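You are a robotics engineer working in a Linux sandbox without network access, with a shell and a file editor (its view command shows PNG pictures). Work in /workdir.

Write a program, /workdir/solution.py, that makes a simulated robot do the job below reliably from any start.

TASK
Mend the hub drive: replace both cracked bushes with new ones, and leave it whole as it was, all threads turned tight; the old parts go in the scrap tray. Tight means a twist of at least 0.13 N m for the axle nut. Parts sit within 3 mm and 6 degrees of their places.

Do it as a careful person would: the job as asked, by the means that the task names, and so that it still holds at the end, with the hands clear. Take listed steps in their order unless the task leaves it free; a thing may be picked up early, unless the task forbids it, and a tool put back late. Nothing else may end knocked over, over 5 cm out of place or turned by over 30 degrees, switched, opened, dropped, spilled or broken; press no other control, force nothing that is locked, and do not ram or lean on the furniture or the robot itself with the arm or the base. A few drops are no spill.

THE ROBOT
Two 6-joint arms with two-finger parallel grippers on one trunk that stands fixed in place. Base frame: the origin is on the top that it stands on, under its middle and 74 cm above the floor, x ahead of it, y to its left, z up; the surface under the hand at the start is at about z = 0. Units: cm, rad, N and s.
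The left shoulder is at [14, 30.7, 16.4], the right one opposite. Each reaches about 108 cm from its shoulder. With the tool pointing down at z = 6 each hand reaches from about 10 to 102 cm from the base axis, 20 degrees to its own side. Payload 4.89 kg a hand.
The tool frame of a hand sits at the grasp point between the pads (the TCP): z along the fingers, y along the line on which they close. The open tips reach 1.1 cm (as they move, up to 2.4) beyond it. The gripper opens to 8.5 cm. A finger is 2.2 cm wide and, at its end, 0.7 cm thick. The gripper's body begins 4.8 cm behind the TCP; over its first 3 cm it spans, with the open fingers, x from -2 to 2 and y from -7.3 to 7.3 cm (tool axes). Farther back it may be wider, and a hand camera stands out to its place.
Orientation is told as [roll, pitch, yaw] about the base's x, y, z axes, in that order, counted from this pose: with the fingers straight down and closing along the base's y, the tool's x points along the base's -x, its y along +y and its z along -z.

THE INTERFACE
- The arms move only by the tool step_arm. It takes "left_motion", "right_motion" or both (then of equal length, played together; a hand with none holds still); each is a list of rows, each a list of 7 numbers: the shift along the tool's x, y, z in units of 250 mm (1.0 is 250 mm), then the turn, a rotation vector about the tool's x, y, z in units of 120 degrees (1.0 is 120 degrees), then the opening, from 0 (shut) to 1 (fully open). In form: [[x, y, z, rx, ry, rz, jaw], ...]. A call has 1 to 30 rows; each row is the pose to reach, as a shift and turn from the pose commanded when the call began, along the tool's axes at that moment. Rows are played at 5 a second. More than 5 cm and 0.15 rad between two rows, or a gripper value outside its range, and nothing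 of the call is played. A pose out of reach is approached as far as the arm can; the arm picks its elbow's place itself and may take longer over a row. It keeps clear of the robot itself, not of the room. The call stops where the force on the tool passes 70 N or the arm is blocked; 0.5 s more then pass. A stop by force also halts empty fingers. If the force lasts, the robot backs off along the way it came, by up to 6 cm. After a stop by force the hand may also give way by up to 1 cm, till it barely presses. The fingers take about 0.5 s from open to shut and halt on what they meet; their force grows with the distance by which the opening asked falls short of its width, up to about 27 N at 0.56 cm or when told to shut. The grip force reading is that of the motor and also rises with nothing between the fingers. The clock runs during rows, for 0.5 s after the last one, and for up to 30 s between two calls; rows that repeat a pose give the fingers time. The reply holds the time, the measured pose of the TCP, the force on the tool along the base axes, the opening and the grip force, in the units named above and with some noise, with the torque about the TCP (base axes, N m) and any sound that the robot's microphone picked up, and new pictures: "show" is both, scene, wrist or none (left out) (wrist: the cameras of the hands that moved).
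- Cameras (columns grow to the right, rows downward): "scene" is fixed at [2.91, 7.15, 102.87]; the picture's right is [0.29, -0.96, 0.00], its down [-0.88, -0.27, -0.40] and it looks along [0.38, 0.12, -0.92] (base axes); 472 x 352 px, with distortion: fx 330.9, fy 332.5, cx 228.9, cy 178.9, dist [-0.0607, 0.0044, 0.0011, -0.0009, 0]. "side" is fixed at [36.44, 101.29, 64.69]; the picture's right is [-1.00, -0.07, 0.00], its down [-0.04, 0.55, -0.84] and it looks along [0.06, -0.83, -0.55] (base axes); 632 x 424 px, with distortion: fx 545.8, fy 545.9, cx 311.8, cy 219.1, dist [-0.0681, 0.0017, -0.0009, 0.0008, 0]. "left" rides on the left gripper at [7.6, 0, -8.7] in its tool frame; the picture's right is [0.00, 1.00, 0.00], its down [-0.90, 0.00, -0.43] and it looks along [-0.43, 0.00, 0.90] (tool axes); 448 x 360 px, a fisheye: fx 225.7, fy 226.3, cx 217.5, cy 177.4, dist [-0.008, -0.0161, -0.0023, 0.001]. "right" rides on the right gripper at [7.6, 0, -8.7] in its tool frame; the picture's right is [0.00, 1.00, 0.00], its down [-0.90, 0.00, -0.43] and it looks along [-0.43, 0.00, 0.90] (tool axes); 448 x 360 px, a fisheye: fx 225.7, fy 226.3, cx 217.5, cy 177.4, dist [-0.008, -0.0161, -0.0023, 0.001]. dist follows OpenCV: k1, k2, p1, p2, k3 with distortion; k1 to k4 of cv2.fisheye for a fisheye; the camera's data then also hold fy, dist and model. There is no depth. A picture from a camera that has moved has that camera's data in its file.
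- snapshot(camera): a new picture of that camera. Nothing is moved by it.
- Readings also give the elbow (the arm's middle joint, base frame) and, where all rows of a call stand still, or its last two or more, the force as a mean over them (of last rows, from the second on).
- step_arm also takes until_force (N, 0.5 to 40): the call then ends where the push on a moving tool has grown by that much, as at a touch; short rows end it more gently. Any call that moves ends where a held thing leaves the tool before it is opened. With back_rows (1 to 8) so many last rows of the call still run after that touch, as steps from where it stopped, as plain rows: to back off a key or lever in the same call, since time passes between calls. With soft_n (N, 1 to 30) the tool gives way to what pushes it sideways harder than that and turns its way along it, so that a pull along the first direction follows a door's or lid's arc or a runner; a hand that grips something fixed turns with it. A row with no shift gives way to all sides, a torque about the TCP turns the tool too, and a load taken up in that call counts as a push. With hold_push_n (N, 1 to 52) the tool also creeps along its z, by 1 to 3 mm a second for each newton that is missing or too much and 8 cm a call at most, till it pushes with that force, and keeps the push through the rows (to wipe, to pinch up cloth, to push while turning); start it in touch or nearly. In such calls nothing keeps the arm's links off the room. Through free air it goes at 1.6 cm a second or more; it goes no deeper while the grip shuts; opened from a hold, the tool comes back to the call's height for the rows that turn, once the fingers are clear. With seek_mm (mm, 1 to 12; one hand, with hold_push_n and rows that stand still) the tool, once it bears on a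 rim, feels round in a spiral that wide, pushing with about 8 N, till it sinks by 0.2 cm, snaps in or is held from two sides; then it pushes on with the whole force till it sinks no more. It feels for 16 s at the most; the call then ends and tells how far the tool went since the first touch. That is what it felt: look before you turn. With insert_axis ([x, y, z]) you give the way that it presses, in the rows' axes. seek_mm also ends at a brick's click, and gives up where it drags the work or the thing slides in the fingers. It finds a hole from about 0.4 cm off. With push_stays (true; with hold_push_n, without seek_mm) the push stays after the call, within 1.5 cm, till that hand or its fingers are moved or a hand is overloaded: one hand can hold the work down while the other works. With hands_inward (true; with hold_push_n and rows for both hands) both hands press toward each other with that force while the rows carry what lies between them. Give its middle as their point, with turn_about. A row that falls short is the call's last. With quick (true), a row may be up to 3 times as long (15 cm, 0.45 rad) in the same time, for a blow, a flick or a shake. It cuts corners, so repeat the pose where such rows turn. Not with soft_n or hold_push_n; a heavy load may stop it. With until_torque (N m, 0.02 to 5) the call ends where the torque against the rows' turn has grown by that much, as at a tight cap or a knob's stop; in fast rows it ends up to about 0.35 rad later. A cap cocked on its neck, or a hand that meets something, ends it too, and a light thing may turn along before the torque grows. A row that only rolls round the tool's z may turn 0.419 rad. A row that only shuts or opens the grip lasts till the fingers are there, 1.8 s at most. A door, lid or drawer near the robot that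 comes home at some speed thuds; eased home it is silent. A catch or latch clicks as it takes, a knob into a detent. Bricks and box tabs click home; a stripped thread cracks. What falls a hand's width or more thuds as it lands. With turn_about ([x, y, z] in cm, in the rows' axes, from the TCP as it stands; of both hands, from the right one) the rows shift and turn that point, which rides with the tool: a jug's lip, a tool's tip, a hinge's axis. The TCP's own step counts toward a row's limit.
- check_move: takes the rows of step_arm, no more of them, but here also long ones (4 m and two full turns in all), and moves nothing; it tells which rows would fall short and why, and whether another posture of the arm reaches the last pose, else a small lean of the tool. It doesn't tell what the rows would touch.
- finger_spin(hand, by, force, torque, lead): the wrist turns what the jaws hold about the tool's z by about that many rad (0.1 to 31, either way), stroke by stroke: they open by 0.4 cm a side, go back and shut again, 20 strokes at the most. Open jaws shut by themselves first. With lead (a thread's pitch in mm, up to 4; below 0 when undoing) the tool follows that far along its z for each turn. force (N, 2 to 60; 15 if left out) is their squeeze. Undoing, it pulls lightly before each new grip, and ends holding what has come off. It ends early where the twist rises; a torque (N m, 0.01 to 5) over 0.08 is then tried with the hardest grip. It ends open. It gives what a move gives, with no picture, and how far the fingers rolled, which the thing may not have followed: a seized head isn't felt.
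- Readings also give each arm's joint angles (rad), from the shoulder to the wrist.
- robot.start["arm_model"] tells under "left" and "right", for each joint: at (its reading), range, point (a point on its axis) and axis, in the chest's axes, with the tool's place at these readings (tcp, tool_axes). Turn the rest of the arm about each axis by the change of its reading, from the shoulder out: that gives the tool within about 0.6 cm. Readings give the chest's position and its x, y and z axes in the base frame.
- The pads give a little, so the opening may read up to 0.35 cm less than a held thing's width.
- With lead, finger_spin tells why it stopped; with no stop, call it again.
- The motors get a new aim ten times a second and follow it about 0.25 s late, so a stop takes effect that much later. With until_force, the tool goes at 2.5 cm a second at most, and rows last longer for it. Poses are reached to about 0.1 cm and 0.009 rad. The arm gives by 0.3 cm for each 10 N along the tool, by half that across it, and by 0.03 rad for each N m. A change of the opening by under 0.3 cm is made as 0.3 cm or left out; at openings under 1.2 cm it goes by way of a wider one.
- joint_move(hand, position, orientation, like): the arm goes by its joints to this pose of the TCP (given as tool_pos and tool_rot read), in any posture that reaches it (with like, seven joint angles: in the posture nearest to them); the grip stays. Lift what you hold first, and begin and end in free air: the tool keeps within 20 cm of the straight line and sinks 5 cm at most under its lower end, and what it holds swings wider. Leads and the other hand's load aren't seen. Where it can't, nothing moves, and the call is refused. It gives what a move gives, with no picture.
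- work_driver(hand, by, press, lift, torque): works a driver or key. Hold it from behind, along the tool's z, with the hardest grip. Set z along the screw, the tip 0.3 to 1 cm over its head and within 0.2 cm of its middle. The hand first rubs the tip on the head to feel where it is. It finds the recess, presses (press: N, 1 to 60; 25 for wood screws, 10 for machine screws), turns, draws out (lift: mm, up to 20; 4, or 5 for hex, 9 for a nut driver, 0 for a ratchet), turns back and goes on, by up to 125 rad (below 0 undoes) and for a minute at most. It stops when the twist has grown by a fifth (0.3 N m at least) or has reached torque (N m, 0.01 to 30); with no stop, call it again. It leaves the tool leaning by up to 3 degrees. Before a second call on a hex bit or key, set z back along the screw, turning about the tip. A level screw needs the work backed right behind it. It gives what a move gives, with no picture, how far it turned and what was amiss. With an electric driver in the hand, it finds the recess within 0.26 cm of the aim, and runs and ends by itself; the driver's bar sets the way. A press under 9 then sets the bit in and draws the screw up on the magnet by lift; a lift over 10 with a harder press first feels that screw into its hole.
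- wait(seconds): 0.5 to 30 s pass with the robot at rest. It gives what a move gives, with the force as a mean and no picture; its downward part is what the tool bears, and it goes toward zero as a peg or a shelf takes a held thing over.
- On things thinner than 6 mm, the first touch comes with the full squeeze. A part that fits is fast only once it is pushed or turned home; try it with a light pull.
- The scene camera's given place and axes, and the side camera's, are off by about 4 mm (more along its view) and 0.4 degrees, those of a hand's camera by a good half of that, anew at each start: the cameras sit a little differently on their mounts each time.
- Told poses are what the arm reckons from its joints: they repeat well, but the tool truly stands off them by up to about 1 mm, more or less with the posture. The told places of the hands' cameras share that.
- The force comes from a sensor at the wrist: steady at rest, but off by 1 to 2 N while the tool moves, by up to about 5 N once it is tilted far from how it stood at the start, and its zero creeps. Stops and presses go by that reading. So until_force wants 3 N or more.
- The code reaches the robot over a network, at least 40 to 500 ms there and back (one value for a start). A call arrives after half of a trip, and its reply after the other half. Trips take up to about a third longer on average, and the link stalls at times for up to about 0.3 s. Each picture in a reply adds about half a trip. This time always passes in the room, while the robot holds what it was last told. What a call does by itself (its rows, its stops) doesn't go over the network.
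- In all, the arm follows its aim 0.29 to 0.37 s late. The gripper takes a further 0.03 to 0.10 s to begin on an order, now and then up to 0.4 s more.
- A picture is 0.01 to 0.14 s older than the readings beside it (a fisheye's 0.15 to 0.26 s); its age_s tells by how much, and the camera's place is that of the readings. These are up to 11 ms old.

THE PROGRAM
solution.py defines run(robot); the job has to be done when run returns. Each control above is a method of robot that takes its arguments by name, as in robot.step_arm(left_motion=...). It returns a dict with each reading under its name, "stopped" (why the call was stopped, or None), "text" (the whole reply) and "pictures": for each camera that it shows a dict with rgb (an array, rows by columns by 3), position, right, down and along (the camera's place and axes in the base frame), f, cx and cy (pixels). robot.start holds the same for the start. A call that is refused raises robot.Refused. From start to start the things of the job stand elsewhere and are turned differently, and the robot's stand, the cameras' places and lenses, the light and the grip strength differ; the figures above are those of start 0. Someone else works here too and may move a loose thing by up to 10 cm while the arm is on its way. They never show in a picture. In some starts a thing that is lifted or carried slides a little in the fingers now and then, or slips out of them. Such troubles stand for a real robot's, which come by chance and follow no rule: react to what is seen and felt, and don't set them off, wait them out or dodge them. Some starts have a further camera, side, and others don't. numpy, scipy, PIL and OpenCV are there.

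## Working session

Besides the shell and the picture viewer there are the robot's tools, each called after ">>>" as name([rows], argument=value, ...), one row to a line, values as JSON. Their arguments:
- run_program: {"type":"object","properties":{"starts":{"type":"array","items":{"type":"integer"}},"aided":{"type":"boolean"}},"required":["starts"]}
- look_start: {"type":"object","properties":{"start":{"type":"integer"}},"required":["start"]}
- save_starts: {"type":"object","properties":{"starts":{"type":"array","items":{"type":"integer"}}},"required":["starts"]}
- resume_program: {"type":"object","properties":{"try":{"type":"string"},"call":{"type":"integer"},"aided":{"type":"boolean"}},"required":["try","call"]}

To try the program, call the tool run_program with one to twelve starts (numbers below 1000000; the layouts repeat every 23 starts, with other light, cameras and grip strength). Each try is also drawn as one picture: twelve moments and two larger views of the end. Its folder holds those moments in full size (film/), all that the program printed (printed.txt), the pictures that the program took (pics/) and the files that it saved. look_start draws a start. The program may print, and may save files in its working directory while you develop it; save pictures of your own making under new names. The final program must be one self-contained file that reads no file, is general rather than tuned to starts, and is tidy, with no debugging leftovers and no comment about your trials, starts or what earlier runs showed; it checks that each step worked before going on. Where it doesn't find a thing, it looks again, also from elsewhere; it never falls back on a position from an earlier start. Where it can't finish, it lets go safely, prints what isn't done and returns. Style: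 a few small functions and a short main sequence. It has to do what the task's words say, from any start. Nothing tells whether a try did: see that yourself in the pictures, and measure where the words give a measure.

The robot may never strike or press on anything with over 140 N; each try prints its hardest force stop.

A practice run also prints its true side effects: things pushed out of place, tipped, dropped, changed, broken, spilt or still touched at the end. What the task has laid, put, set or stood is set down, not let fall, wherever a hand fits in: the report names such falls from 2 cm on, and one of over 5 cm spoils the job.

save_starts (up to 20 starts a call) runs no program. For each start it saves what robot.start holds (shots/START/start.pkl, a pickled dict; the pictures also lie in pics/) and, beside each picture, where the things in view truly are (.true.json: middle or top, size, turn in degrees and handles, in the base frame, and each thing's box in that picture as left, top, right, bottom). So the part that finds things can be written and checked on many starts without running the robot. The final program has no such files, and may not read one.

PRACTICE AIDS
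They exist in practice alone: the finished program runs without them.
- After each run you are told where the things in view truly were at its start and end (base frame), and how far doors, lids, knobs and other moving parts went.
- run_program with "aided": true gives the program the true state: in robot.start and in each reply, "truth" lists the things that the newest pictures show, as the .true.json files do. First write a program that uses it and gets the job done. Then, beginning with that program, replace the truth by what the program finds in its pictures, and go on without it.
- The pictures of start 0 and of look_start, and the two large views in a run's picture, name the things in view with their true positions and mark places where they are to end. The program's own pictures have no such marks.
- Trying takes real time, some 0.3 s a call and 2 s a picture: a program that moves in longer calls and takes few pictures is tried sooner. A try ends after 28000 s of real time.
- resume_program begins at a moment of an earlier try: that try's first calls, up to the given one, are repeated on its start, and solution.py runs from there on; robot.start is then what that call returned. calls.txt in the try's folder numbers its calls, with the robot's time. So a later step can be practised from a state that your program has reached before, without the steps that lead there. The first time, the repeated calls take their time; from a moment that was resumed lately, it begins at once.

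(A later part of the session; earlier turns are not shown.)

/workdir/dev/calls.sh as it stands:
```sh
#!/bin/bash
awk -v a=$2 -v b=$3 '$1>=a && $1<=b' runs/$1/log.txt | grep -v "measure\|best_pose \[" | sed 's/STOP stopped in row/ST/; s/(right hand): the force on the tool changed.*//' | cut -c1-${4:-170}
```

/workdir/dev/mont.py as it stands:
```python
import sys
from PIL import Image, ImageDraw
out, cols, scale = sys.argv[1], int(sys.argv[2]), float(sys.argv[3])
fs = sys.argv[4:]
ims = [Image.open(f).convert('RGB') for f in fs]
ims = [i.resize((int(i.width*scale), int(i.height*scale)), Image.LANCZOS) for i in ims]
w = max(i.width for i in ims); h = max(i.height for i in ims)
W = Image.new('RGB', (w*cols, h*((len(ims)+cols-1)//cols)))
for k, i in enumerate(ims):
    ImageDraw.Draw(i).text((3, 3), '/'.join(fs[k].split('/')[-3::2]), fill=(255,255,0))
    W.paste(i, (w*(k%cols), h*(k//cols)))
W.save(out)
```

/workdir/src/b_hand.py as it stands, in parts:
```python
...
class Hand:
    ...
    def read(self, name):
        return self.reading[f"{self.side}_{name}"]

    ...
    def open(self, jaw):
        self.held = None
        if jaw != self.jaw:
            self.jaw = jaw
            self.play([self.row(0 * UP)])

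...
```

>>> run_program(starts=[1,2,3,4,5,7,8,14], aided=true)

```text
start 1: the program ran to its end; ended at 257 s after 140 calls; force stops 0; side effects: none; picture: runs/020_start1/film.png
truly, at the start (base frame, cm): new bush middle [22.4, -8.3, 1.2], turned 107.0 degrees; new bush middle [36.6, 3.0, 1.2], turned -161.0 degrees; chain sprocket middle [31.5, 18.0, 9.5], turned -90.0 degrees; axle spacer middle [31.5, 18.0, 11.9], turned -90.0 degrees; axle nut middle [31.5, 18.0, 13.2], turned -90.0 degrees; scrap top [11.1, 13.9, 0.4], turned -47.0 degrees; leaflet middle [56.8, 9.2, 13.3], turned -102.0 degrees; scrap tray middle [11.1, 13.9, 1.8], turned -47.0 degrees
truly, at the end (base frame, cm): new bush middle [22.4, -8.3, 1.2], turned 107.0 degrees; new bush middle [36.6, 3.0, 1.2], turned -161.0 degrees; new bush middle [29.0, 20.5, 7.9], turned -90.0 degrees; new bush middle [29.0, 15.5, 7.9], turned -90.0 degrees; chain sprocket middle [42.3, 35.2, 1.8], turned -90.0 degrees; axle spacer middle [21.8, 30.2, 0.7], turned -167.0 degrees; axle nut middle [28.5, 32.8, 0.7], turned 70.0 degrees; cracked bush middle [30.0, 4.4, 1.2], turned -109.0 degrees; cracked bush middle [34.0, 20.5, 7.9], turned -90.0 degrees; scrap top [11.1, 13.9, 0.4], turned -47.0 degrees; leaflet middle [56.8, 9.2, 13.3], turned -102.0 degrees; scrap tray middle [11.1, 13.9, 1.8], turned -47.0 degrees; blue plug middle [39.4, -26.6, 0.7], turned -90.0 degrees; blue lead middle [28.6, -29.0, 0.3]
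Stopped: the cracked bush can't be set into the tray. Not done: swap bushes, build drive
slips 0

start 2: the program ran to its end; ended at 641 s after 301 calls; force stops 0; side effects: none; picture: runs/020_start2/film.png
truly, at the start (base frame, cm): new bush middle [36.7, -6.8, 1.2], turned -92.0 degrees; new bush middle [18.0, 5.1, 1.2], turned -32.0 degrees; chain sprocket middle [31.5, 8.0, 9.5], turned -90.0 degrees; axle spacer middle [31.5, 8.0, 11.9], turned -90.0 degrees; axle nut middle [31.5, 8.0, 13.2], turned -90.0 degrees; scrap top [25.0, 24.6, 0.4], turned -121.0 degrees; leaflet middle [55.0, 5.8, 13.3], turned -76.0 degrees
truly, at the end (base frame, cm): new bush middle [34.1, 10.6, 7.9], turned -61.0 degrees; new bush middle [34.0, 5.4, 7.9], turned 59.0 degrees; chain sprocket middle [31.5, 8.0, 9.5], turned -90.0 degrees; axle spacer middle [31.5, 8.0, 11.9], turned -137.0 degrees; axle nut middle [31.5, 8.0, 13.2], turned -127.0 degrees; cracked bush middle [26.2, 26.4, 1.6], turned -94.0 degrees; cracked bush middle [23.8, 22.6, 1.6], turned -94.0 degrees; scrap top [25.0, 24.6, 0.4], turned -121.0 degrees; leaflet middle [55.0, 5.8, 13.3], turned -76.0 degrees; scrap tray middle [25.0, 24.6, 1.8], turned -121.0 degrees
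slips 0

start 3: the program ran to its end; ended at 688 s after 334 calls; force stops 0; side effects: none; picture: runs/020_start3/film.png
truly, at the start (base frame, cm): new bush middle [43.7, -1.8, 1.2], turned -179.0 degrees; new bush middle [33.4, -9.9, 1.2], turned 125.0 degrees; new bush middle [29.0, 0.5, 7.9], turned -90.0 degrees; chain sprocket middle [31.5, 3.0, 9.5], turned -90.0 degrees; axle spacer middle [31.5, 3.0, 11.9], turned -90.0 degrees; axle nut middle [31.5, 3.0, 13.2], turned -90.0 degrees; scrap top [34.5, 23.3, 0.4], turned -114.0 degrees; leaflet middle [60.9, 0.7, 13.3], turned -80.0 degrees
truly, at the end (base frame, cm): new bush middle [34.0, 0.5, 7.9], turned 166.0 degrees; new bush middle [34.0, 5.6, 7.9], turned 94.0 degrees; new bush middle [29.0, 0.5, 7.9], turned -90.0 degrees; chain sprocket middle [31.5, 3.0, 9.5], turned -90.0 degrees; axle spacer middle [31.4, 3.0, 11.9], turned -60.0 degrees; axle nut middle [31.5, 3.0, 13.2], turned -74.0 degrees; cracked bush middle [35.1, 25.5, 1.6], turned -94.0 degrees; cracked bush middle [33.5, 21.1, 1.6], turned -94.0 degrees; scrap top [34.5, 23.3, 0.4], turned -114.0 degrees; scrap tray middle [34.5, 23.3, 1.8], turned -114.0 degrees; leaflet middle [60.9, 0.7, 13.3], turned -80.0 degrees
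slips 0

start 4: the program ran to its end; ended at 603 s after 300 calls; force stops 0; side effects: none; picture: runs/020_start4/film.png
truly, at the start (base frame, cm): new bush middle [26.4, -9.2, 1.2], turned 168.0 degrees; new bush middle [26.2, -4.1, 1.2], turned 72.0 degrees; chain sprocket middle [31.5, 13.0, 9.5], turned -90.0 degrees; axle spacer middle [31.5, 13.0, 11.9], turned -90.0 degrees; axle nut middle [31.5, 13.0, 13.2], turned -90.0 degrees; scrap top [36.1, 28.7, 0.4], turned -74.0 degrees; leaflet middle [60.4, 4.3, 13.3], turned -88.0 degrees; scrap tray middle [36.1, 28.7, 1.8], turned -74.0 degrees
truly, at the end (base frame, cm): new bush middle [34.0, 15.6, 7.9], turned -151.0 degrees; new bush middle [34.0, 10.5, 7.9], turned 119.0 degrees; chain sprocket middle [31.5, 13.0, 9.5], turned -90.0 degrees; axle spacer middle [31.5, 12.9, 11.9], turned -90.0 degrees; axle nut middle [31.5, 13.0, 13.2], turned -125.0 degrees; cracked bush middle [35.2, 30.9, 1.6], turned -94.0 degrees; cracked bush middle [36.6, 26.4, 1.6], turned -109.0 degrees; scrap top [36.1, 28.7, 0.4], turned -74.0 degrees; scrap tray middle [36.1, 28.7, 1.8], turned -74.0 degrees; leaflet middle [60.4, 4.3, 13.3], turned -88.0 degrees
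slips 0

start 5: the program ran to its end; ended at 643 s after 301 calls; force stops 0; side effects: none; picture: runs/020_start5/film.png
truly, at the start (base frame, cm): new bush middle [21.1, -4.6, 1.2], turned 109.0 degrees; new bush middle [33.8, -10.0, 1.2], turned 11.0 degrees; chain sprocket middle [31.5, 3.0, 9.5], turned -90.0 degrees; axle spacer middle [31.5, 3.0, 11.9], turned -90.0 degrees; axle nut middle [31.5, 3.0, 13.2], turned -90.0 degrees; scrap top [17.2, 9.6, 0.4], turned -96.0 degrees; leaflet middle [51.8, 15.4, 13.3], turned -89.0 degrees
truly, at the end (base frame, cm): new bush middle [34.0, 0.5, 7.9], turned -161.0 degrees; new bush middle [34.0, 5.6, 7.9], turned 100.0 degrees; chain sprocket middle [31.5, 3.0, 9.5], turned -90.0 degrees; axle spacer middle [31.4, 3.0, 11.9], turned -59.0 degrees; axle nut middle [31.5, 3.0, 13.2], turned 107.0 degrees; cracked bush middle [17.2, 11.7, 1.6], turned -94.0 degrees; cracked bush middle [16.9, 7.1, 1.6], turned -94.0 degrees; scrap top [17.2, 9.6, 0.4], turned -96.0 degrees; leaflet middle [51.8, 15.4, 13.3], turned -89.0 degrees; scrap tray middle [17.2, 9.6, 1.8], turned -96.0 degrees
slips 0

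start 7: the program ran to its end; ended at 655 s after 302 calls; force stops 0; side effects: none; picture: runs/020_start7/film.png
truly, at the start (base frame, cm): new bush middle [23.2, -17.3, 1.2], turned -16.0 degrees; new bush middle [46.1, 12.4, 1.2], turned 104.0 degrees; chain sprocket middle [31.5, 8.0, 9.5], turned -90.0 degrees; axle spacer middle [31.5, 8.0, 11.9], turned -90.0 degrees; axle nut middle [31.5, 8.0, 13.2], turned -90.0 degrees; scrap top [23.8, 24.8, 0.4], turned -88.0 degrees; leaflet middle [62.2, 15.9, 13.3], turned -89.0 degrees; blue plug middle [39.4, -36.6, 0.7], turned -90.0 degrees
truly, at the end (base frame, cm): new bush middle [34.1, 10.6, 7.9], turned 29.0 degrees; new bush middle [34.0, 5.5, 7.9], turned -177.0 degrees; chain sprocket middle [31.5, 8.0, 9.5], turned -90.0 degrees; axle spacer middle [31.4, 8.0, 11.9], turned -89.0 degrees; axle nut middle [31.5, 8.0, 13.2], turned -127.0 degrees; cracked bush middle [23.2, 27.2, 1.6], turned -94.0 degrees; cracked bush middle [23.9, 22.3, 1.6], turned -94.0 degrees; scrap top [23.8, 24.8, 0.4], turned -88.0 degrees; scrap tray middle [23.8, 24.8, 1.8], turned -88.0 degrees; leaflet middle [62.2, 15.9, 13.3], turned -89.0 degrees
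slips 1

start 8: the program ran to its end; ended at 676 s after 334 calls; force stops 0; side effects: none; picture: runs/020_start8/film.png
truly, at the start (base frame, cm): new bush middle [22.4, -13.1, 1.2], turned -93.0 degrees; new bush middle [18.4, -21.3, 1.2], turned -115.0 degrees; chain sprocket middle [31.5, 3.0, 9.5], turned -90.0 degrees; axle spacer middle [31.5, 3.0, 11.9], turned -90.0 degrees; axle nut middle [31.5, 3.0, 13.2], turned -90.0 degrees; scrap top [28.5, 23.5, 0.4], turned -71.0 degrees; leaflet middle [53.9, 15.4, 13.3], turned -90.0 degrees; scrap tray middle [28.5, 23.5, 1.8], turned -71.0 degrees
truly, at the end (base frame, cm): new bush middle [34.0, 0.5, 7.9], turned -2.0 degrees; new bush middle [34.0, 5.6, 7.9], turned -45.0 degrees; chain sprocket middle [31.5, 3.0, 9.5], turned -90.0 degrees; axle spacer middle [31.5, 2.9, 11.9], turned -90.0 degrees; axle nut middle [31.5, 3.0, 13.2], turned -134.0 degrees; cracked bush middle [27.6, 25.8, 1.6], turned -94.0 degrees; cracked bush middle [29.3, 21.2, 1.6], turned -95.0 degrees; scrap top [28.5, 23.5, 0.4], turned -71.0 degrees; leaflet middle [53.9, 15.4, 13.3], turned -90.0 degrees; scrap tray middle [28.5, 23.5, 1.8], turned -71.0 degrees
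slips 0

start 14: the program ran to its end; ended at 527 s after 235 calls; force stops 0; side effects: none; picture: runs/020_start14/film.png
truly, at the start (base frame, cm): new bush middle [2.4, -7.7, 1.2], turned 20.0 degrees; new bush middle [30.9, -17.3, 1.2], turned 154.0 degrees; chain sprocket middle [31.5, 8.0, 9.5], turned -90.0 degrees; axle spacer middle [31.5, 8.0, 11.9], turned -90.0 degrees; axle nut middle [31.5, 8.0, 13.2], turned -90.0 degrees; scrap top [27.8, 29.8, 0.4], turned -60.0 degrees; leaflet middle [58.1, 21.6, 13.3], turned -82.0 degrees
truly, at the end (base frame, cm): new bush middle [34.2, 10.7, 8.7], turned -34.0 degrees; new bush middle [34.1, 5.5, 7.9], turned -117.0 degrees; new bush middle [29.0, 10.5, 7.9], turned -90.0 degrees; new bush middle [29.0, 5.5, 7.9], turned -90.0 degrees; chain sprocket middle [43.8, -9.9, 1.8], turned -89.0 degrees; axle spacer middle [20.5, -3.4, 0.7], turned -90.0 degrees; axle nut middle [38.2, 22.1, 0.7], turned 56.0 degrees; cracked bush middle [25.9, 32.0, 1.6], turned -94.0 degrees; cracked bush middle [29.1, 27.6, 1.6], turned -94.0 degrees; scrap top [27.8, 29.8, 0.4], turned -60.0 degrees; leaflet middle [58.1, 21.6, 13.3], turned -82.0 degrees; scrap tray middle [27.8, 29.8, 1.8], turned -60.0 degrees
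Stopped: the new bush doesn't go home. Not done: swap bushes, build drive
slips 0
```

```bash
cd /workdir; n=$(grep -n "> lay_in_tray" runs/020_start1/log.txt | head -1 | cut -d: -f2 | awk '{print $1}'); dev/calls.sh 020_start1 $((n-1)) 140 200 | uniq -c -f2 | cut -c4- | head -60; echo; grep -B12 -A25 "Slipped" runs/020_start7/log.txt | grep -v "measure\|best_pose \[" | cut -c1-170
```

```text
   1  109   233     . r [33.92, 15.49, 10.61] [0.004, -0.002, 2.358] F [0.3, -0.1, 1.5] Tz -0.02 gap 2.16  
   1  109   233    < take_hold True
   1  109   233   < reach_onto_drive True
   1  110   236   . r [33.89, 15.47, 12.58] [0.004, -0.002, 2.358] F [-0.2, 0.2, -0.5] Tz -0.02 gap 2.16  
   1  110   236   > lay_in_tray
   1  111   236     . check right hand would fall short: row 4 (row 4: the arm would meet the other arm; short by 12.1 cm and 0.0 rad; no 
   1  112   236     . check right hand would fall short: row 4 (row 4: the arm would meet the other arm; short by 10.4 cm and 0.0 rad; ano
   1  113   236     . check right hand would fall short: row 4 (row 4: the arm would meet the other arm; short by 11.3 cm and 0.0 rad; no 
   1  114   236     . check right hand would fall short: row 4 (row 4: the arm would meet the other arm; short by 10.6 cm and 0.0 rad; ano
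   1  115   236     . check right hand would fall short: row 4 (row 4: the arm would meet the other arm; short by 11.9 cm and 0.0 rad; no 
   1  116   236     . check right hand would fall short: row 4 (row 4: the arm would meet the other arm; short by 14.6 cm and 0.0 rad; ano
   1  117   236     . check right hand would fall short: row 4 (row 4: the arm would meet the other arm; short by 11.6 cm and 0.0 rad; no 
   1  118   236     . check right hand would fall short: row 3, 4 (row 3: the arm would meet the other arm; short by 1.4 cm and 0.052 rad;
   1  119   236     . check right hand would fall short: row 4 (row 4: the arm would meet the other arm; short by 5.8 cm and 0.0 rad; no c
   1  120   236     . check right hand would fall short: row 3, 4 (row 3: the arm would meet the other arm; short by 1.8 cm and 0.087 rad;
   1  121   236     . check right hand would fall short: row 4 (row 4: the arm would meet the other arm; short by 13.8 cm and 0.0 rad; ano
   1  122   236     . check right hand would fall short: row 3, 4 (row 3: the arm would meet the other arm; short by 1.7 cm and 0.105 rad;
   1  123   236     . check right hand would fall short: row 3, 4 (row 3: the arm would meet the other arm; short by 1.5 cm and 0.087 rad;
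   1  124   236     . check right hand would fall short: row 4 (row 4: the arm would meet the other arm; short by 13.8 cm and 0.0 rad; ano
   1  125   236     . check right hand would fall short: row 3, 4 (row 3: the arm would meet the other arm; short by 1.6 cm and 0.122 rad;
   1  126   236     . check right hand would fall short: row 3, 4 (row 3: the arm would meet the other arm; short by 1.8 cm and 0.157 rad;
   1  127   236     . check right hand would fall short: row 3, 4 (row 3: the arm would meet the other arm; short by 0.6 cm and 0.052 rad;
   1  128   236     . check right hand would fall short: row 4 (row 4: the arm would meet the other arm; short by 10.3 cm and 0.0 rad; ano
   1  129   236     . check right hand would fall short: row 4 (row 4: the arm would meet the other arm; short by 14.2 cm and 0.0 rad; no 
   1  130   236     . check right hand would fall short: row 3, 4 (row 3: joint 6 at its end (1 is at the shoulder); short by 1.6 cm and 1
   1  131   236     . check right hand would fall short: row 3, 4 (row 3: joint 6 at its end (1 is at the shoulder); short by 1.3 cm and 0
   1  132   236     . check right hand would fall short: row 3, 4 (row 3: joint 6 at its end (1 is at the shoulder); short by 0.9 cm and 0
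   1  132   236   ! lay_in_tray Trouble the cracked bush can't be set into the tray
   1  132   236  ! scrap_bush Trouble the cracked bush can't be set into the tray
   1  132   236 ! swap_bushes Trouble the cracked bush can't be set into the tray
   1  132   236 > withdraw
   1  132   236  > park
   1  133   236   < best_pose Po([29.99  4.52  3.81],2.02,-0.00)
   1  134   240   . r [33.93, 15.5, 18.56] [0.004, -0.002, 2.358] F [0.2, -0.3, 0.0] Tz -0.02 gap 2.16  
   1  135   242   . r [29.99, 4.46, 18.54] [-0.007, 0.002, 2.021] F [0.3, 0.3, 0.2] Tz -0.02 gap 2.16  
   1  135   242   > set_down 3.81
   1  136   248    . r [29.91, 4.51, 5.16] [-0.007, 0.002, 2.021] F [0.1, 0.3, 0.8] Tz 0.0 gap 2.16 {'until_force': 6} 
   1  137   251    . r [29.91, 4.49, 3.89] [-0.007, 0.002, 2.021] F [-0.2, 0.1, 1.3] Tz 0.01 gap 2.16 {'until_force': 4} ST 11 
   1  138   252    . r [29.91, 4.49, 3.88] [-0.007, 0.002, 2.021] F [-0.1, -0.2, 0.8] Tz 0.0 gap 3.8  
   1  139   254    . r [29.91, 4.5, 7.27] [-0.007, 0.002, 2.021] F [-0.3, 0.0, 0.2] Tz -0.01 gap 3.8  
   1  139   254   < set_down True
   1  140   257  . r [29.96, 4.48, 29.99] [-0.007, 0.002, 2.021] F [-0.3, -0.3, 0.0] Tz -0.02 gap 3.8  
   1  140   257 mount [np.float64(0.13069), np.float64(0.15547), np.float64(0.10263), np.float64(-0.00988), np.float64(0.00474), np.float64(-0.00011)] axis [31.38 18.02  0.  ] 0.0002804405702540795

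 137   303       < best_pose Po([46.09 12.38  3.2 ],0.79,0)
 138   305       . r [46.04, 12.39, 17.24] [0.002, -0.002, 0.789] F [0.4, -0.3, 0.4] Tz 0.0 gap 4.28  
 139   310       . r [46.01, 12.37, 6.42] [0.002, -0.004, 0.789] F [0.2, 0.0, 0.2] Tz 0.0 gap 4.28 {'until_force': 6} 
 140   310       . PIC 140
 140   310       fit new bush [Pl([46.08 12.41  1.2 ],0.06,False),0.93] from Pl([46.09 12.38  1.2 ],0.00,False)
 141   312       . r [46.11, 12.34, 6.38] [-0.003, 0.002, 0.782] F [0.7, -0.9, -0.4] Tz 0.0 gap 4.28  
 142   314       . r [46.14, 12.34, 3.18] [-0.003, 0.002, 0.782] F [0.2, -0.7, 0.7] Tz 0.01 gap 4.28 {'until_force': 6} 
 142   314       > take_hold new bush Pl([46.08 12.41  1.2 ],0.06,False)
 143   316        . r [46.14, 12.34, 3.21] [-0.002, 0.0, 0.782] F [-0.2, -0.8, 1.1] Tz 0.0 gap 2.25  
 143   316       < take_hold True
 143   316      < pick True
 144   317    ! bring Slipped 
 144   317    > bring new bush [34.05  5.44  9.1 ] 8.00 fn
 144   317     > fetch new bush
 144   317      > pick new bush
 144   317       > find new bush
 145   317        < best_pose Po([46.09 12.38  3.2 ],0.79,0)
 146   320        . r [46.11, 12.41, 17.28] [-0.003, 0.0, 0.782] F [0.3, -0.5, -0.1] Tz -0.01 gap 0.0  
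 147   321        . r [46.11, 12.41, 17.27] [-0.003, 0.002, 0.782] F [0.4, -0.5, -0.3] Tz -0.02 gap 0.0  
 148   323        . r [46.11, 12.41, 17.27] [-0.003, 0.002, 0.782] F [0.4, -0.5, 0.0] Tz -0.02 gap 4.2  
 149   323        . PIC 149
 149   323        . TRUE new bush (46.1, 12.4, 1.2) 97.0 0
 149   323        > seen new bush [view] [46.09 12.38  1.2 ]
 149   323        < seen [Pl([46.08 12.37  1.2 ],0.00,False)]
 149   323       < find Pl([46.08 12.37  1.2 ],0.00,False)
 150   323       < best_pose Po([46.08 12.37  3.2 ],0.79,0)
 151   325       . r [46.11, 12.4, 17.27] [0.006, -0.003, 0.791] F [0.1, -0.7, -0.3] Tz -0.01 gap 4.2  
 152   330       . r [46.07, 12.35, 6.34] [0.004, -0.005, 0.791] F [0.5, 0.1, 0.0] Tz 0.0 gap 4.2 {'until_force': 6} 
 153   330       . PIC 153
 153   330       fit new bush [Pl([46.06 12.4   1.2 ],0.05,False),0.93] from Pl([46.08 12.37  1.2 ],0.00,False)
 154   332       . r [46.04, 12.31, 6.42] [-0.004, 0.002, 0.782] F [0.8, -0.7, -0.1] Tz 0.0 gap 4.2  
 155   334       . r [46.04, 12.31, 3.19] [-0.004, 0.002, 0.782] F [0.6, -0.3, 0.2] Tz 0.0 gap 4.2 {'until_force': 6} 
 155   334       > take_hold new bush Pl([46.06 12.4   1.2 ],0.05,False)
 156   336        . r [46.04, 12.32, 3.22] [-0.002, 0.0, 0.782] F [0.7, -0.7, 0.7] Tz 0.01 gap 2.2  
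```

```bash
cd /workdir && dev/calls.sh 020_start14 205 240 190
```

```text
 205   467     . r [33.94, 10.53, 11.49] [-0.002, 0.002, 0.783] F [-0.3, 0.4, 0.5] Tz 0.01 gap 2.24  
 206   470     . r [34.09, 10.58, 10.92] [0.0, 0.0, 0.783] F [1.2, 1.6, 5.8] Tz -0.02 gap 2.24 {'until_force': 7} 
 207   471     . r [34.0, 10.49, 11.4] [-0.002, 0.002, 0.783] F [-0.1, 0.4, 0.1] Tz 0.0 gap 2.2  
 208   473     . r [33.99, 10.52, 11.48] [-0.002, 0.002, 0.783] F [-0.2, 0.3, 0.2] Tz -0.02 gap 2.2  
 209   474     . r [33.94, 10.52, 11.54] [-0.002, 0.002, 0.783] F [-0.3, 0.5, -0.1] Tz 0.0 gap 2.2  
 210   476     . r [33.92, 10.41, 11.52] [-0.002, 0.002, 0.783] F [-0.6, 0.1, 0.3] Tz -0.01 gap 2.2  
 211   479     . r [33.94, 10.4, 11.03] [-0.002, 0.002, 0.783] F [0.1, 0.6, 0.5] Tz -0.01 gap 2.2 {'until_force': 7} ST 10 
 212   480     . r [33.93, 10.43, 11.62] [-0.002, 0.002, 0.783] F [-0.2, 0.2, 0.1] Tz -0.01 gap 2.2  
 213   482     . r [33.93, 10.51, 11.52] [-0.002, 0.002, 0.783] F [-0.2, 0.5, 0.2] Tz -0.01 gap 2.2  
 214   485     . r [33.91, 10.52, 11.02] [-0.002, 0.002, 0.783] F [0.4, 0.7, 0.9] Tz -0.01 gap 2.2 {'until_force': 7} ST 10 
 215   486     . r [33.91, 10.5, 11.62] [-0.002, 0.002, 0.783] F [-0.5, 0.0, 0.2] Tz -0.01 gap 2.2  
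 216   488     . r [34.0, 10.6, 11.54] [-0.002, 0.002, 0.783] F [-0.5, 0.4, 0.1] Tz -0.01 gap 2.2  
 217   492     . r [34.02, 10.61, 10.95] [-0.002, 0.002, 0.783] F [0.3, 0.5, 1.2] Tz -0.01 gap 2.2 {'until_force': 7} ST 11 
 218   493     . r [34.03, 10.6, 11.66] [-0.002, 0.002, 0.783] F [-0.1, 0.3, 0.1] Tz -0.01 gap 2.2  
 219   495     . r [34.07, 10.43, 11.52] [-0.002, 0.002, 0.783] F [-0.6, 0.2, -0.3] Tz 0.0 gap 2.2  
 220   498     . r [34.05, 10.47, 11.0] [-0.002, 0.002, 0.783] F [0.3, 0.8, 1.3] Tz -0.01 gap 2.2 {'until_force': 7} ST 10 
 221   499     . r [34.05, 10.45, 11.62] [-0.002, 0.002, 0.783] F [-0.4, 0.7, 0.1] Tz 0.0 gap 2.2  
 222   501     . r [34.2, 10.65, 11.54] [-0.002, 0.002, 0.783] F [-0.4, 0.4, 0.6] Tz -0.01 gap 2.2  
 223   502     . r [34.08, 10.65, 11.53] [-0.002, 0.002, 0.783] F [-0.3, 0.7, 0.6] Tz 0.0 gap 2.2  
 224   504     . r [34.17, 10.74, 11.52] [-0.002, 0.002, 0.783] F [-0.3, 0.3, 0.4] Tz -0.01 gap 2.2  
 225   507     . r [34.2, 10.79, 10.81] [-0.002, 0.003, 0.783] F [-0.4, -0.1, 4.5] Tz 0.0 gap 2.2 {'until_force': 7} 
 225   507    < feel_in True
 226   508    . r [34.18, 10.72, 10.63] [-0.002, 0.003, 0.783] F [-0.4, 0.4, 0.8] Tz -0.01 gap 3.72  
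 226   508    > press_home [34.04 10.53  9.1 ] 9.10 0.00
 227   510     . r [34.16, 10.71, 13.08] [-0.002, 0.002, 0.783] F [-0.2, 0.7, -0.1] Tz -0.02 gap 3.72  
 228   512     . r [34.16, 10.72, 13.07] [-0.002, 0.003, 0.783] F [-0.6, 0.1, 0.2] Tz -0.01 gap 0.0  
 229   513     . r [34.03, 10.53, 13.08] [-0.002, 0.002, 0.783] F [-0.3, 0.2, 0.2] Tz 0.0 gap 0.0  
 230   516     . r [34.01, 10.58, 12.58] [0.0, 0.003, 0.783] F [-0.9, 0.9, 2.5] Tz -0.01 gap 0.0 {'until_force': 14} ST 9 
 231   518     . r [34.02, 10.56, 12.57] [0.0, 0.003, 0.783] F [-0.9, 0.8, 2.9] Tz -0.01 gap 0.0 {'until_force': 14} ST 7 
 232   521     . r [34.02, 10.53, 12.56] [-0.002, 0.003, 0.783] F [-0.3, -0.2, 2.8] Tz 0.01 gap 0.0 {'until_force': 14} ST 6 
 233   522     . r [34.03, 10.54, 17.19] [-0.002, 0.003, 0.783] F [-0.2, 0.4, 0.2] Tz -0.01 gap 0.0  
 233   522    < press_home False
 233   522   ! fit_part Trouble the new bush doesn't go home
 233   522  ! fit_bush Trouble the new bush doesn't go home
 233   522 ! swap_bushes Trouble the new bush doesn't go home
 233   522 > withdraw
 234   524  . r [34.02, 10.54, 17.18] [-0.002, 0.003, 0.783] F [0.1, 0.5, 0.4] Tz -0.01 gap 3.8  
 235   527  . r [34.02, 10.51, 30.02] [-0.002, 0.003, 0.783] F [-0.3, 0.2, 0.5] Tz 0.0 gap 3.8  
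 235   527 mount [np.float64(0.11631), np.float64(0.31585), np.float64(0.32846), np.float64(-0.00758), np.float64(0.00123), np.float64(0.00112)] axis [31.49  7.99  0.  ] -0.00114529703639340
```

```bash
cd /workdir && dev/calls.sh 020_start14 170 204 190 | cut -c1-170; python dev/mont.py /tmp/m.png 2 1.3 $(ls runs/020_start14/pics/*right.png | tail -4)
```

```text
 170   406         . PIC 170
 171   409         . r [26.06, -10.0, 29.02] [-0.005, 0.351, 0.0] F [-0.9, 0.6, 0.2] Tz 0.02 gap 8.52  
 172   409         . PIC 172
 172   409        > seen new bush [view,view,view,view] [31.49  7.99  0.  ]
 172   409        < seen [Pl([ 2.49 -7.66  1.2 ],0.00,False)]
 173   409         . check right hand would fall short: row 4 (row 4: the arm would meet the robot's body; short by 3.3 cm and 0.0 rad; n
 174   409         . check right hand would fall short: row 4 (row 4: the arm would meet the robot's body; short by 3.3 cm and 0.0 rad; n
 175   409         . check right hand would fall short: row 4 (row 4: the arm would meet the robot's body; short by 2.7 cm and 0.0 rad; a
 176   409         . check right hand would fall short: row 4 (row 4: the arm would meet the robot's body; short by 2.7 cm and 0.0 rad; a
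 177   409         . check right hand would fall short: row 3, 4 (row 3: the arm would meet the robot's body; short by 4.6 cm and 0.14 ra
 178   409         . check right hand would fall short: row 3, 4 (row 3: the arm would meet the robot's body; short by 1.6 cm and 0.157 r
 179   409         . check right hand would fall short: row 3, 4 (row 3: the arm would meet the robot's body; short by 1.5 cm and 0.052 r
 180   409        < best_pose Po([ 2.49 -7.66  3.2 ],2.36,0)
 181   418        . r [2.53, -7.69, 17.26] [-0.002, -0.005, 2.358] F [-0.2, -0.1, 0.4] Tz 0.01 gap 8.52  
 182   420        . r [2.52, -7.68, 17.27] [-0.002, -0.005, 2.358] F [-0.2, 0.3, 0.5] Tz 0.0 gap 4.28  
 183   420        . PIC 183
 183   420        > seen new bush [view] [ 2.49 -7.66  1.2 ]
 183   420        < seen [Pl([ 2.44 -7.69  1.2 ],0.00,False)]
 183   420       < find Pl([ 2.44 -7.69  1.2 ],0.00,False)
 184   420       < best_pose Po([ 2.44 -7.69  3.2 ],1.83,0)
 185   424       . r [2.45, -7.69, 17.26] [0.003, 0.0, 1.833] F [0.0, 0.1, 0.4] Tz 0.02 gap 4.28  
 186   429       . r [2.45, -7.7, 6.39] [0.003, 0.0, 1.833] F [0.1, 0.1, 0.7] Tz 0.01 gap 4.28 {'until_force': 6} 
 187   429       . PIC 187
 187   429       fit new bush [Pl([ 2.37 -7.57  1.2 ],0.01,False),0.82] from Pl([ 2.44 -7.69  1.2 ],0.00,False)
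 188   431       . r [2.35, -7.59, 6.39] [-0.005, 0.004, 1.834] F [0.0, 0.0, 1.0] Tz 0.01 gap 4.28  
 189   434       . r [2.38, -7.56, 3.21] [-0.005, 0.004, 1.832] F [-0.1, 0.1, 1.1] Tz -0.01 gap 4.28 {'until_force': 6} 
 189   434       > take_hold new bush Pl([ 2.37 -7.57  1.2 ],0.01,False)
 190   436        . r [2.38, -7.56, 3.23] [-0.005, 0.004, 1.832] F [-0.2, -0.2, 1.7] Tz 0.0 gap 2.24  
 190   436       < take_hold True
 190   436      < pick True
 191   439     . r [2.35, -7.58, 18.0] [-0.005, 0.004, 1.832] F [-0.1, 0.2, 0.2] Tz 0.0 gap 2.24  
 192   442     . r [34.14, 10.55, 18.0] [0.0, 0.002, 0.783] F [0.0, 0.1, 0.2] Tz 0.01 gap 2.24  
 192   442     > has_slid
 193   442      . PIC 193
 193   442      . TRUE new bush (34.0, 10.4, 16.0) -40.0 0
 193   442      fit new bush [Pl([33.94 10.43 15.97],-1.04,False),0.81] from Pl([34.14 10.55 15.97],-1.04,False)
 193   442     < has_slid False
 193   442    < bring Po([34.04 10.53 11.23],0.78,0.00)
 193   442    > feel_in Po([34.04 10.53 11.23],0.78,0.00) 0.60
 194   447     . r [34.11, 10.54, 11.58] [-0.002, 0.002, 0.783] F [-0.6, 0.0, 0.6] Tz 0.01 gap 2.24 {'until_force': 7} 
 195   448     . r [34.0, 10.55, 11.46] [-0.002, 0.002, 0.783] F [-0.2, 0.5, 0.3] Tz 0.0 gap 2.24  
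 196   450     . r [34.08, 10.56, 11.55] [-0.002, 0.002, 0.783] F [-0.6, 0.4, 0.2] Tz 0.01 gap 2.24  
 197   451     . r [34.04, 10.44, 11.51] [-0.002, 0.002, 0.783] F [-0.2, 0.4, 0.5] Tz 0.0 gap 2.24  
 198   454     . r [34.14, 10.58, 11.03] [-0.002, 0.0, 0.783] F [0.7, 1.3, 0.5] Tz 0.0 gap 2.24 {'until_force': 7} ST 10 
 199   456     . r [34.13, 10.56, 11.64] [-0.002, 0.002, 0.783] F [-0.3, 0.2, 0.1] Tz -0.01 gap 2.24  
 200   458     . r [34.01, 10.49, 11.52] [-0.002, 0.002, 0.783] F [-0.2, 0.6, 0.2] Tz 0.0 gap 2.24  
 201   461     . r [34.06, 10.5, 10.98] [-0.002, 0.002, 0.783] F [0.1, 0.7, 1.2] Tz 0.0 gap 2.24 {'until_force': 7} ST 10 
 202   462     . r [34.05, 10.52, 11.71] [-0.002, 0.002, 0.783] F [-0.2, 0.2, 0.1] Tz 0.0 gap 2.24  
 203   464     . r [33.93, 10.43, 11.51] [-0.002, 0.002, 0.783] F [-0.2, 0.0, 0.4] Tz 0.0 gap 2.24  
 204   465     . r [33.93, 10.43, 11.51] [-0.002, 0.002, 0.783] F [0.0, 0.3, 0.2] Tz 0.0 gap 2.24  
```

View /tmp/m.png

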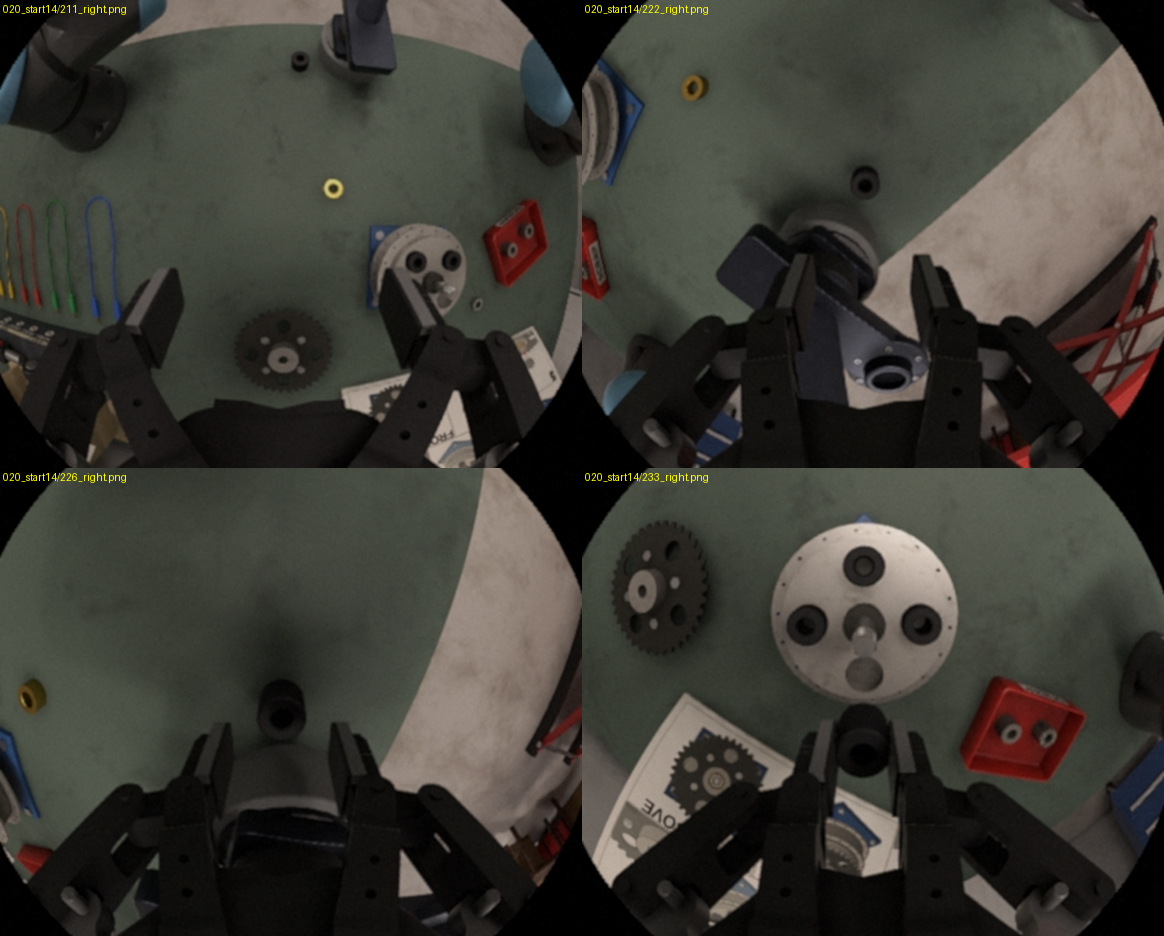

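```bash
cd /workdir && cat > dev/stat_in.py <<'EOF'
import re,sys,glob,numpy as np
num=lambda s:[float(x) for x in re.findall(r'-?\d+\.?\d*',s)]
for d in sorted(sum([glob.glob(f'runs/{r}_start*') for r in sys.argv[1:]],[])):
    L=open(d+'/log.txt').read().split('\n')
    for i,l in enumerate(L):
        if '> feel_in' in l:
            p=num(l.split('feel_in')[1]); yaw=p[3]
            R=np.array([[np.cos(yaw),np.sin(yaw)],[-np.sin(yaw),np.cos(yaw)]])
            fl=[x for x in L[max(0,i-8):i] if ' fit ' in x]
            if not fl: continue
            f=fl[-1]; name=f.split('fit ')[1].split('[')[0]; v=num(f.split(name)[1])
            seen=np.array(v[:2]); exp=np.array(v[5:7]); sc=v[4]
            n=0;pre=None
            for k in range(i+1,len(L)):
                if 'until_force' in L[k]: n+=1; last=num(L[k].split('. r')[1]); pre=num(L[k-1].split('. r')[1]) if '. r' in L[k-1] else last
                if 'feel_in' in L[k]: break
            print(f"{d[5:]:12s} {name:9s} sc {sc:.2f} inhand {np.round(-R@(seen-exp),2)} pre {np.round(R@(np.array(pre[:2])-p[:2]),2)} went {np.round(R@(np.array(last[:2])-p[:2]),2)} left {last[2]-p[2]+p[5]:.2f} Fz {last[8]} probes {n-1}", L[k].split()[-1])
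EOF
python dev/stat_in.py 020 | sort -k2,2 -s
```

```text
020_start2   axle nut  sc 0.88 inhand [-0.01  0.08] pre [0.02 0.07] went [ 0.08 -0.02] left 0.13 Fz 1.0 probes 1 True
020_start3   axle nut  sc 0.92 inhand [-0.02 -0.04] pre [-0.01 -0.02] went [ 0.02 -0.01] left 0.17 Fz 1.3 probes 1 True
020_start4   axle nut  sc 0.77 inhand [-0.04  0.07] pre [ 0.03 -0.  ] went [ 0.04 -0.03] left 0.20 Fz 0.5 probes 1 True
020_start5   axle nut  sc 0.92 inhand [ 0.01 -0.  ] pre [0.03 0.03] went [ 0.06 -0.02] left 0.14 Fz 0.7 probes 1 True
020_start7   axle nut  sc 0.84 inhand [-0.01 -0.05] pre [0.04 0.02] went [ 0.06 -0.01] left 0.16 Fz 0.8 probes 1 True
020_start8   axle nut  sc 0.90 inhand [-0.03 -0.06] pre [0.01 0.02] went [ 0.02 -0.03] left 0.16 Fz 1.3 probes 1 True
020_start2   new bush  sc 0.76 inhand [-0.05  0.13] pre [-0.01  0.05] went [ 0.01 -0.01] left 0.04 Fz 1.8 probes 1 True
020_start2   new bush  sc 0.76 inhand [-0.04  0.13] pre [-0.03 -0.01] went [-0.03  0.03] left 0.04 Fz 1.6 probes 1 True
020_start3   new bush  sc 0.75 inhand [-0.03  0.11] pre [-0.01 -0.02] went [ 0.02 -0.01] left 0.01 Fz 0.6 probes 1 True
020_start3   new bush  sc 0.71 inhand [-0.01 -0.1 ] pre [-0.01 -0.05] went [-0.02  0.02] left 0.13 Fz 2.3 probes 1 True
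020_start4   new bush  sc 0.70 inhand [-0.02  0.18] pre [0.04 0.01] went [0.03 0.  ] left 0.07 Fz 3.0 probes 1 True
020_start4   new bush  sc 0.73 inhand [0.01 0.15] pre [-0.08 -0.01] went [-0.09  0.06] left 0.10 Fz 2.7 probes 2 True
020_start5   new bush  sc 0.62 inhand [-0.07 -0.2 ] pre [ 0.02 -0.02] went [ 0.04 -0.02] left 0.02 Fz 2.0 probes 1 True
020_start5   new bush  sc 0.65 inhand [ 0.07 -0.16] pre [0.01 0.04] went [0.01 0.05] left 0.09 Fz 2.8 probes 1 True
020_start7   new bush  sc 0.71 inhand [0.01 0.07] pre [-0.05  0.01] went [-0.01  0.01] left 0.05 Fz 1.8 probes 1 True
020_start7   new bush  sc 0.79 inhand [ 0.03 -0.07] pre [0.04 0.01] went [ 0.03 -0.  ] left 0.06 Fz 2.6 probes 1 True
020_start8   new bush  sc 0.81 inhand [0.06 0.03] pre [-0.01 -0.02] went [ 0.02 -0.04] left 0.00 Fz 1.9 probes 1 True
020_start8   new bush  sc 0.73 inhand [ 0.03 -0.12] pre [-0.02  0.01] went [0.01 0.01] left 0.14 Fz 3.4 probes 1 True
020_start2   spacer    sc 0.96 inhand [0.04 0.01] pre [-0.01  0.05] went [0.04 0.03] left -0.04 Fz 0.4 probes 1 True
020_start3   spacer    sc 0.95 inhand [ 0.03 -0.03] pre [0.02 0.01] went [ 0.04 -0.03] left 0.05 Fz 1.1 probes 1 True
020_start4   spacer    sc 0.87 inhand [0.03 0.03] pre [ 0.02 -0.04] went [ 0.02 -0.04] left 0.05 Fz 0.1 probes 1 True
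020_start5   spacer    sc 0.96 inhand [-0.03 -0.03] pre [-0.04 -0.01] went [-0.02  0.01] left -0.04 Fz -0.6 probes 1 True
020_start7   spacer    sc 0.95 inhand [-0.02 -0.01] pre [-0.   -0.03] went [ 0.01 -0.01] left 0.01 Fz 0.0 probes 1 True
020_start8   spacer    sc 0.95 inhand [ 0.04 -0.06] pre [0.03 0.01] went [0.06 0.02] left -0.03 Fz 0.8 probes 1 True
020_start2   sprocket  sc 0.72 inhand [-0.01  0.01] pre [-0.01  0.03] went [-0.04  0.01] left -0.02 Fz -4.1 probes 1 True
020_start3   sprocket  sc 0.70 inhand [0.08 0.02] pre [ 0.   -0.03] went [0. 0.] left 0.05 Fz -4.1 probes 1 True
020_start3   sprocket  sc 0.66 inhand [ 0.03 -0.04] pre [ 0.08 -0.05] went [ 0.04 -0.03] left 0.00 Fz -4.6 probes 1 True
020_start4   sprocket  sc 0.71 inhand [0.06 0.04] pre [0.06 0.02] went [-0.02 -0.01] left -0.04 Fz -4.3 probes 1 True
020_start5   sprocket  sc 0.72 inhand [ 0.04 -0.04] pre [-0.04  0.04] went [-0.04  0.01] left 0.01 Fz -4.7 probes 1 True
020_start7   sprocket  sc 0.70 inhand [0.04 0.01] pre [0.01 0.03] went [0.01 0.05] left 0.03 Fz -4.6 probes 1 True
020_start8   sprocket  sc 0.68 inhand [-0.01 -0.04] pre [-0.01  0.03] went [-0.01  0.04] left 0.05 Fz -2.9 probes 1 True
020_start14  new bush  sc 0.73 inhand [-0.02  0.09] pre [-0.04  0.02] went [-0.05 -0.01] left 0.11 Fz 2.7 probes 1 True
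020_start14  new bush  sc 0.81 inhand [ 0.23 -0.06] pre [0.24 0.06] went [0.3  0.07] left 0.18 Fz 4.5 probes 8 True
```

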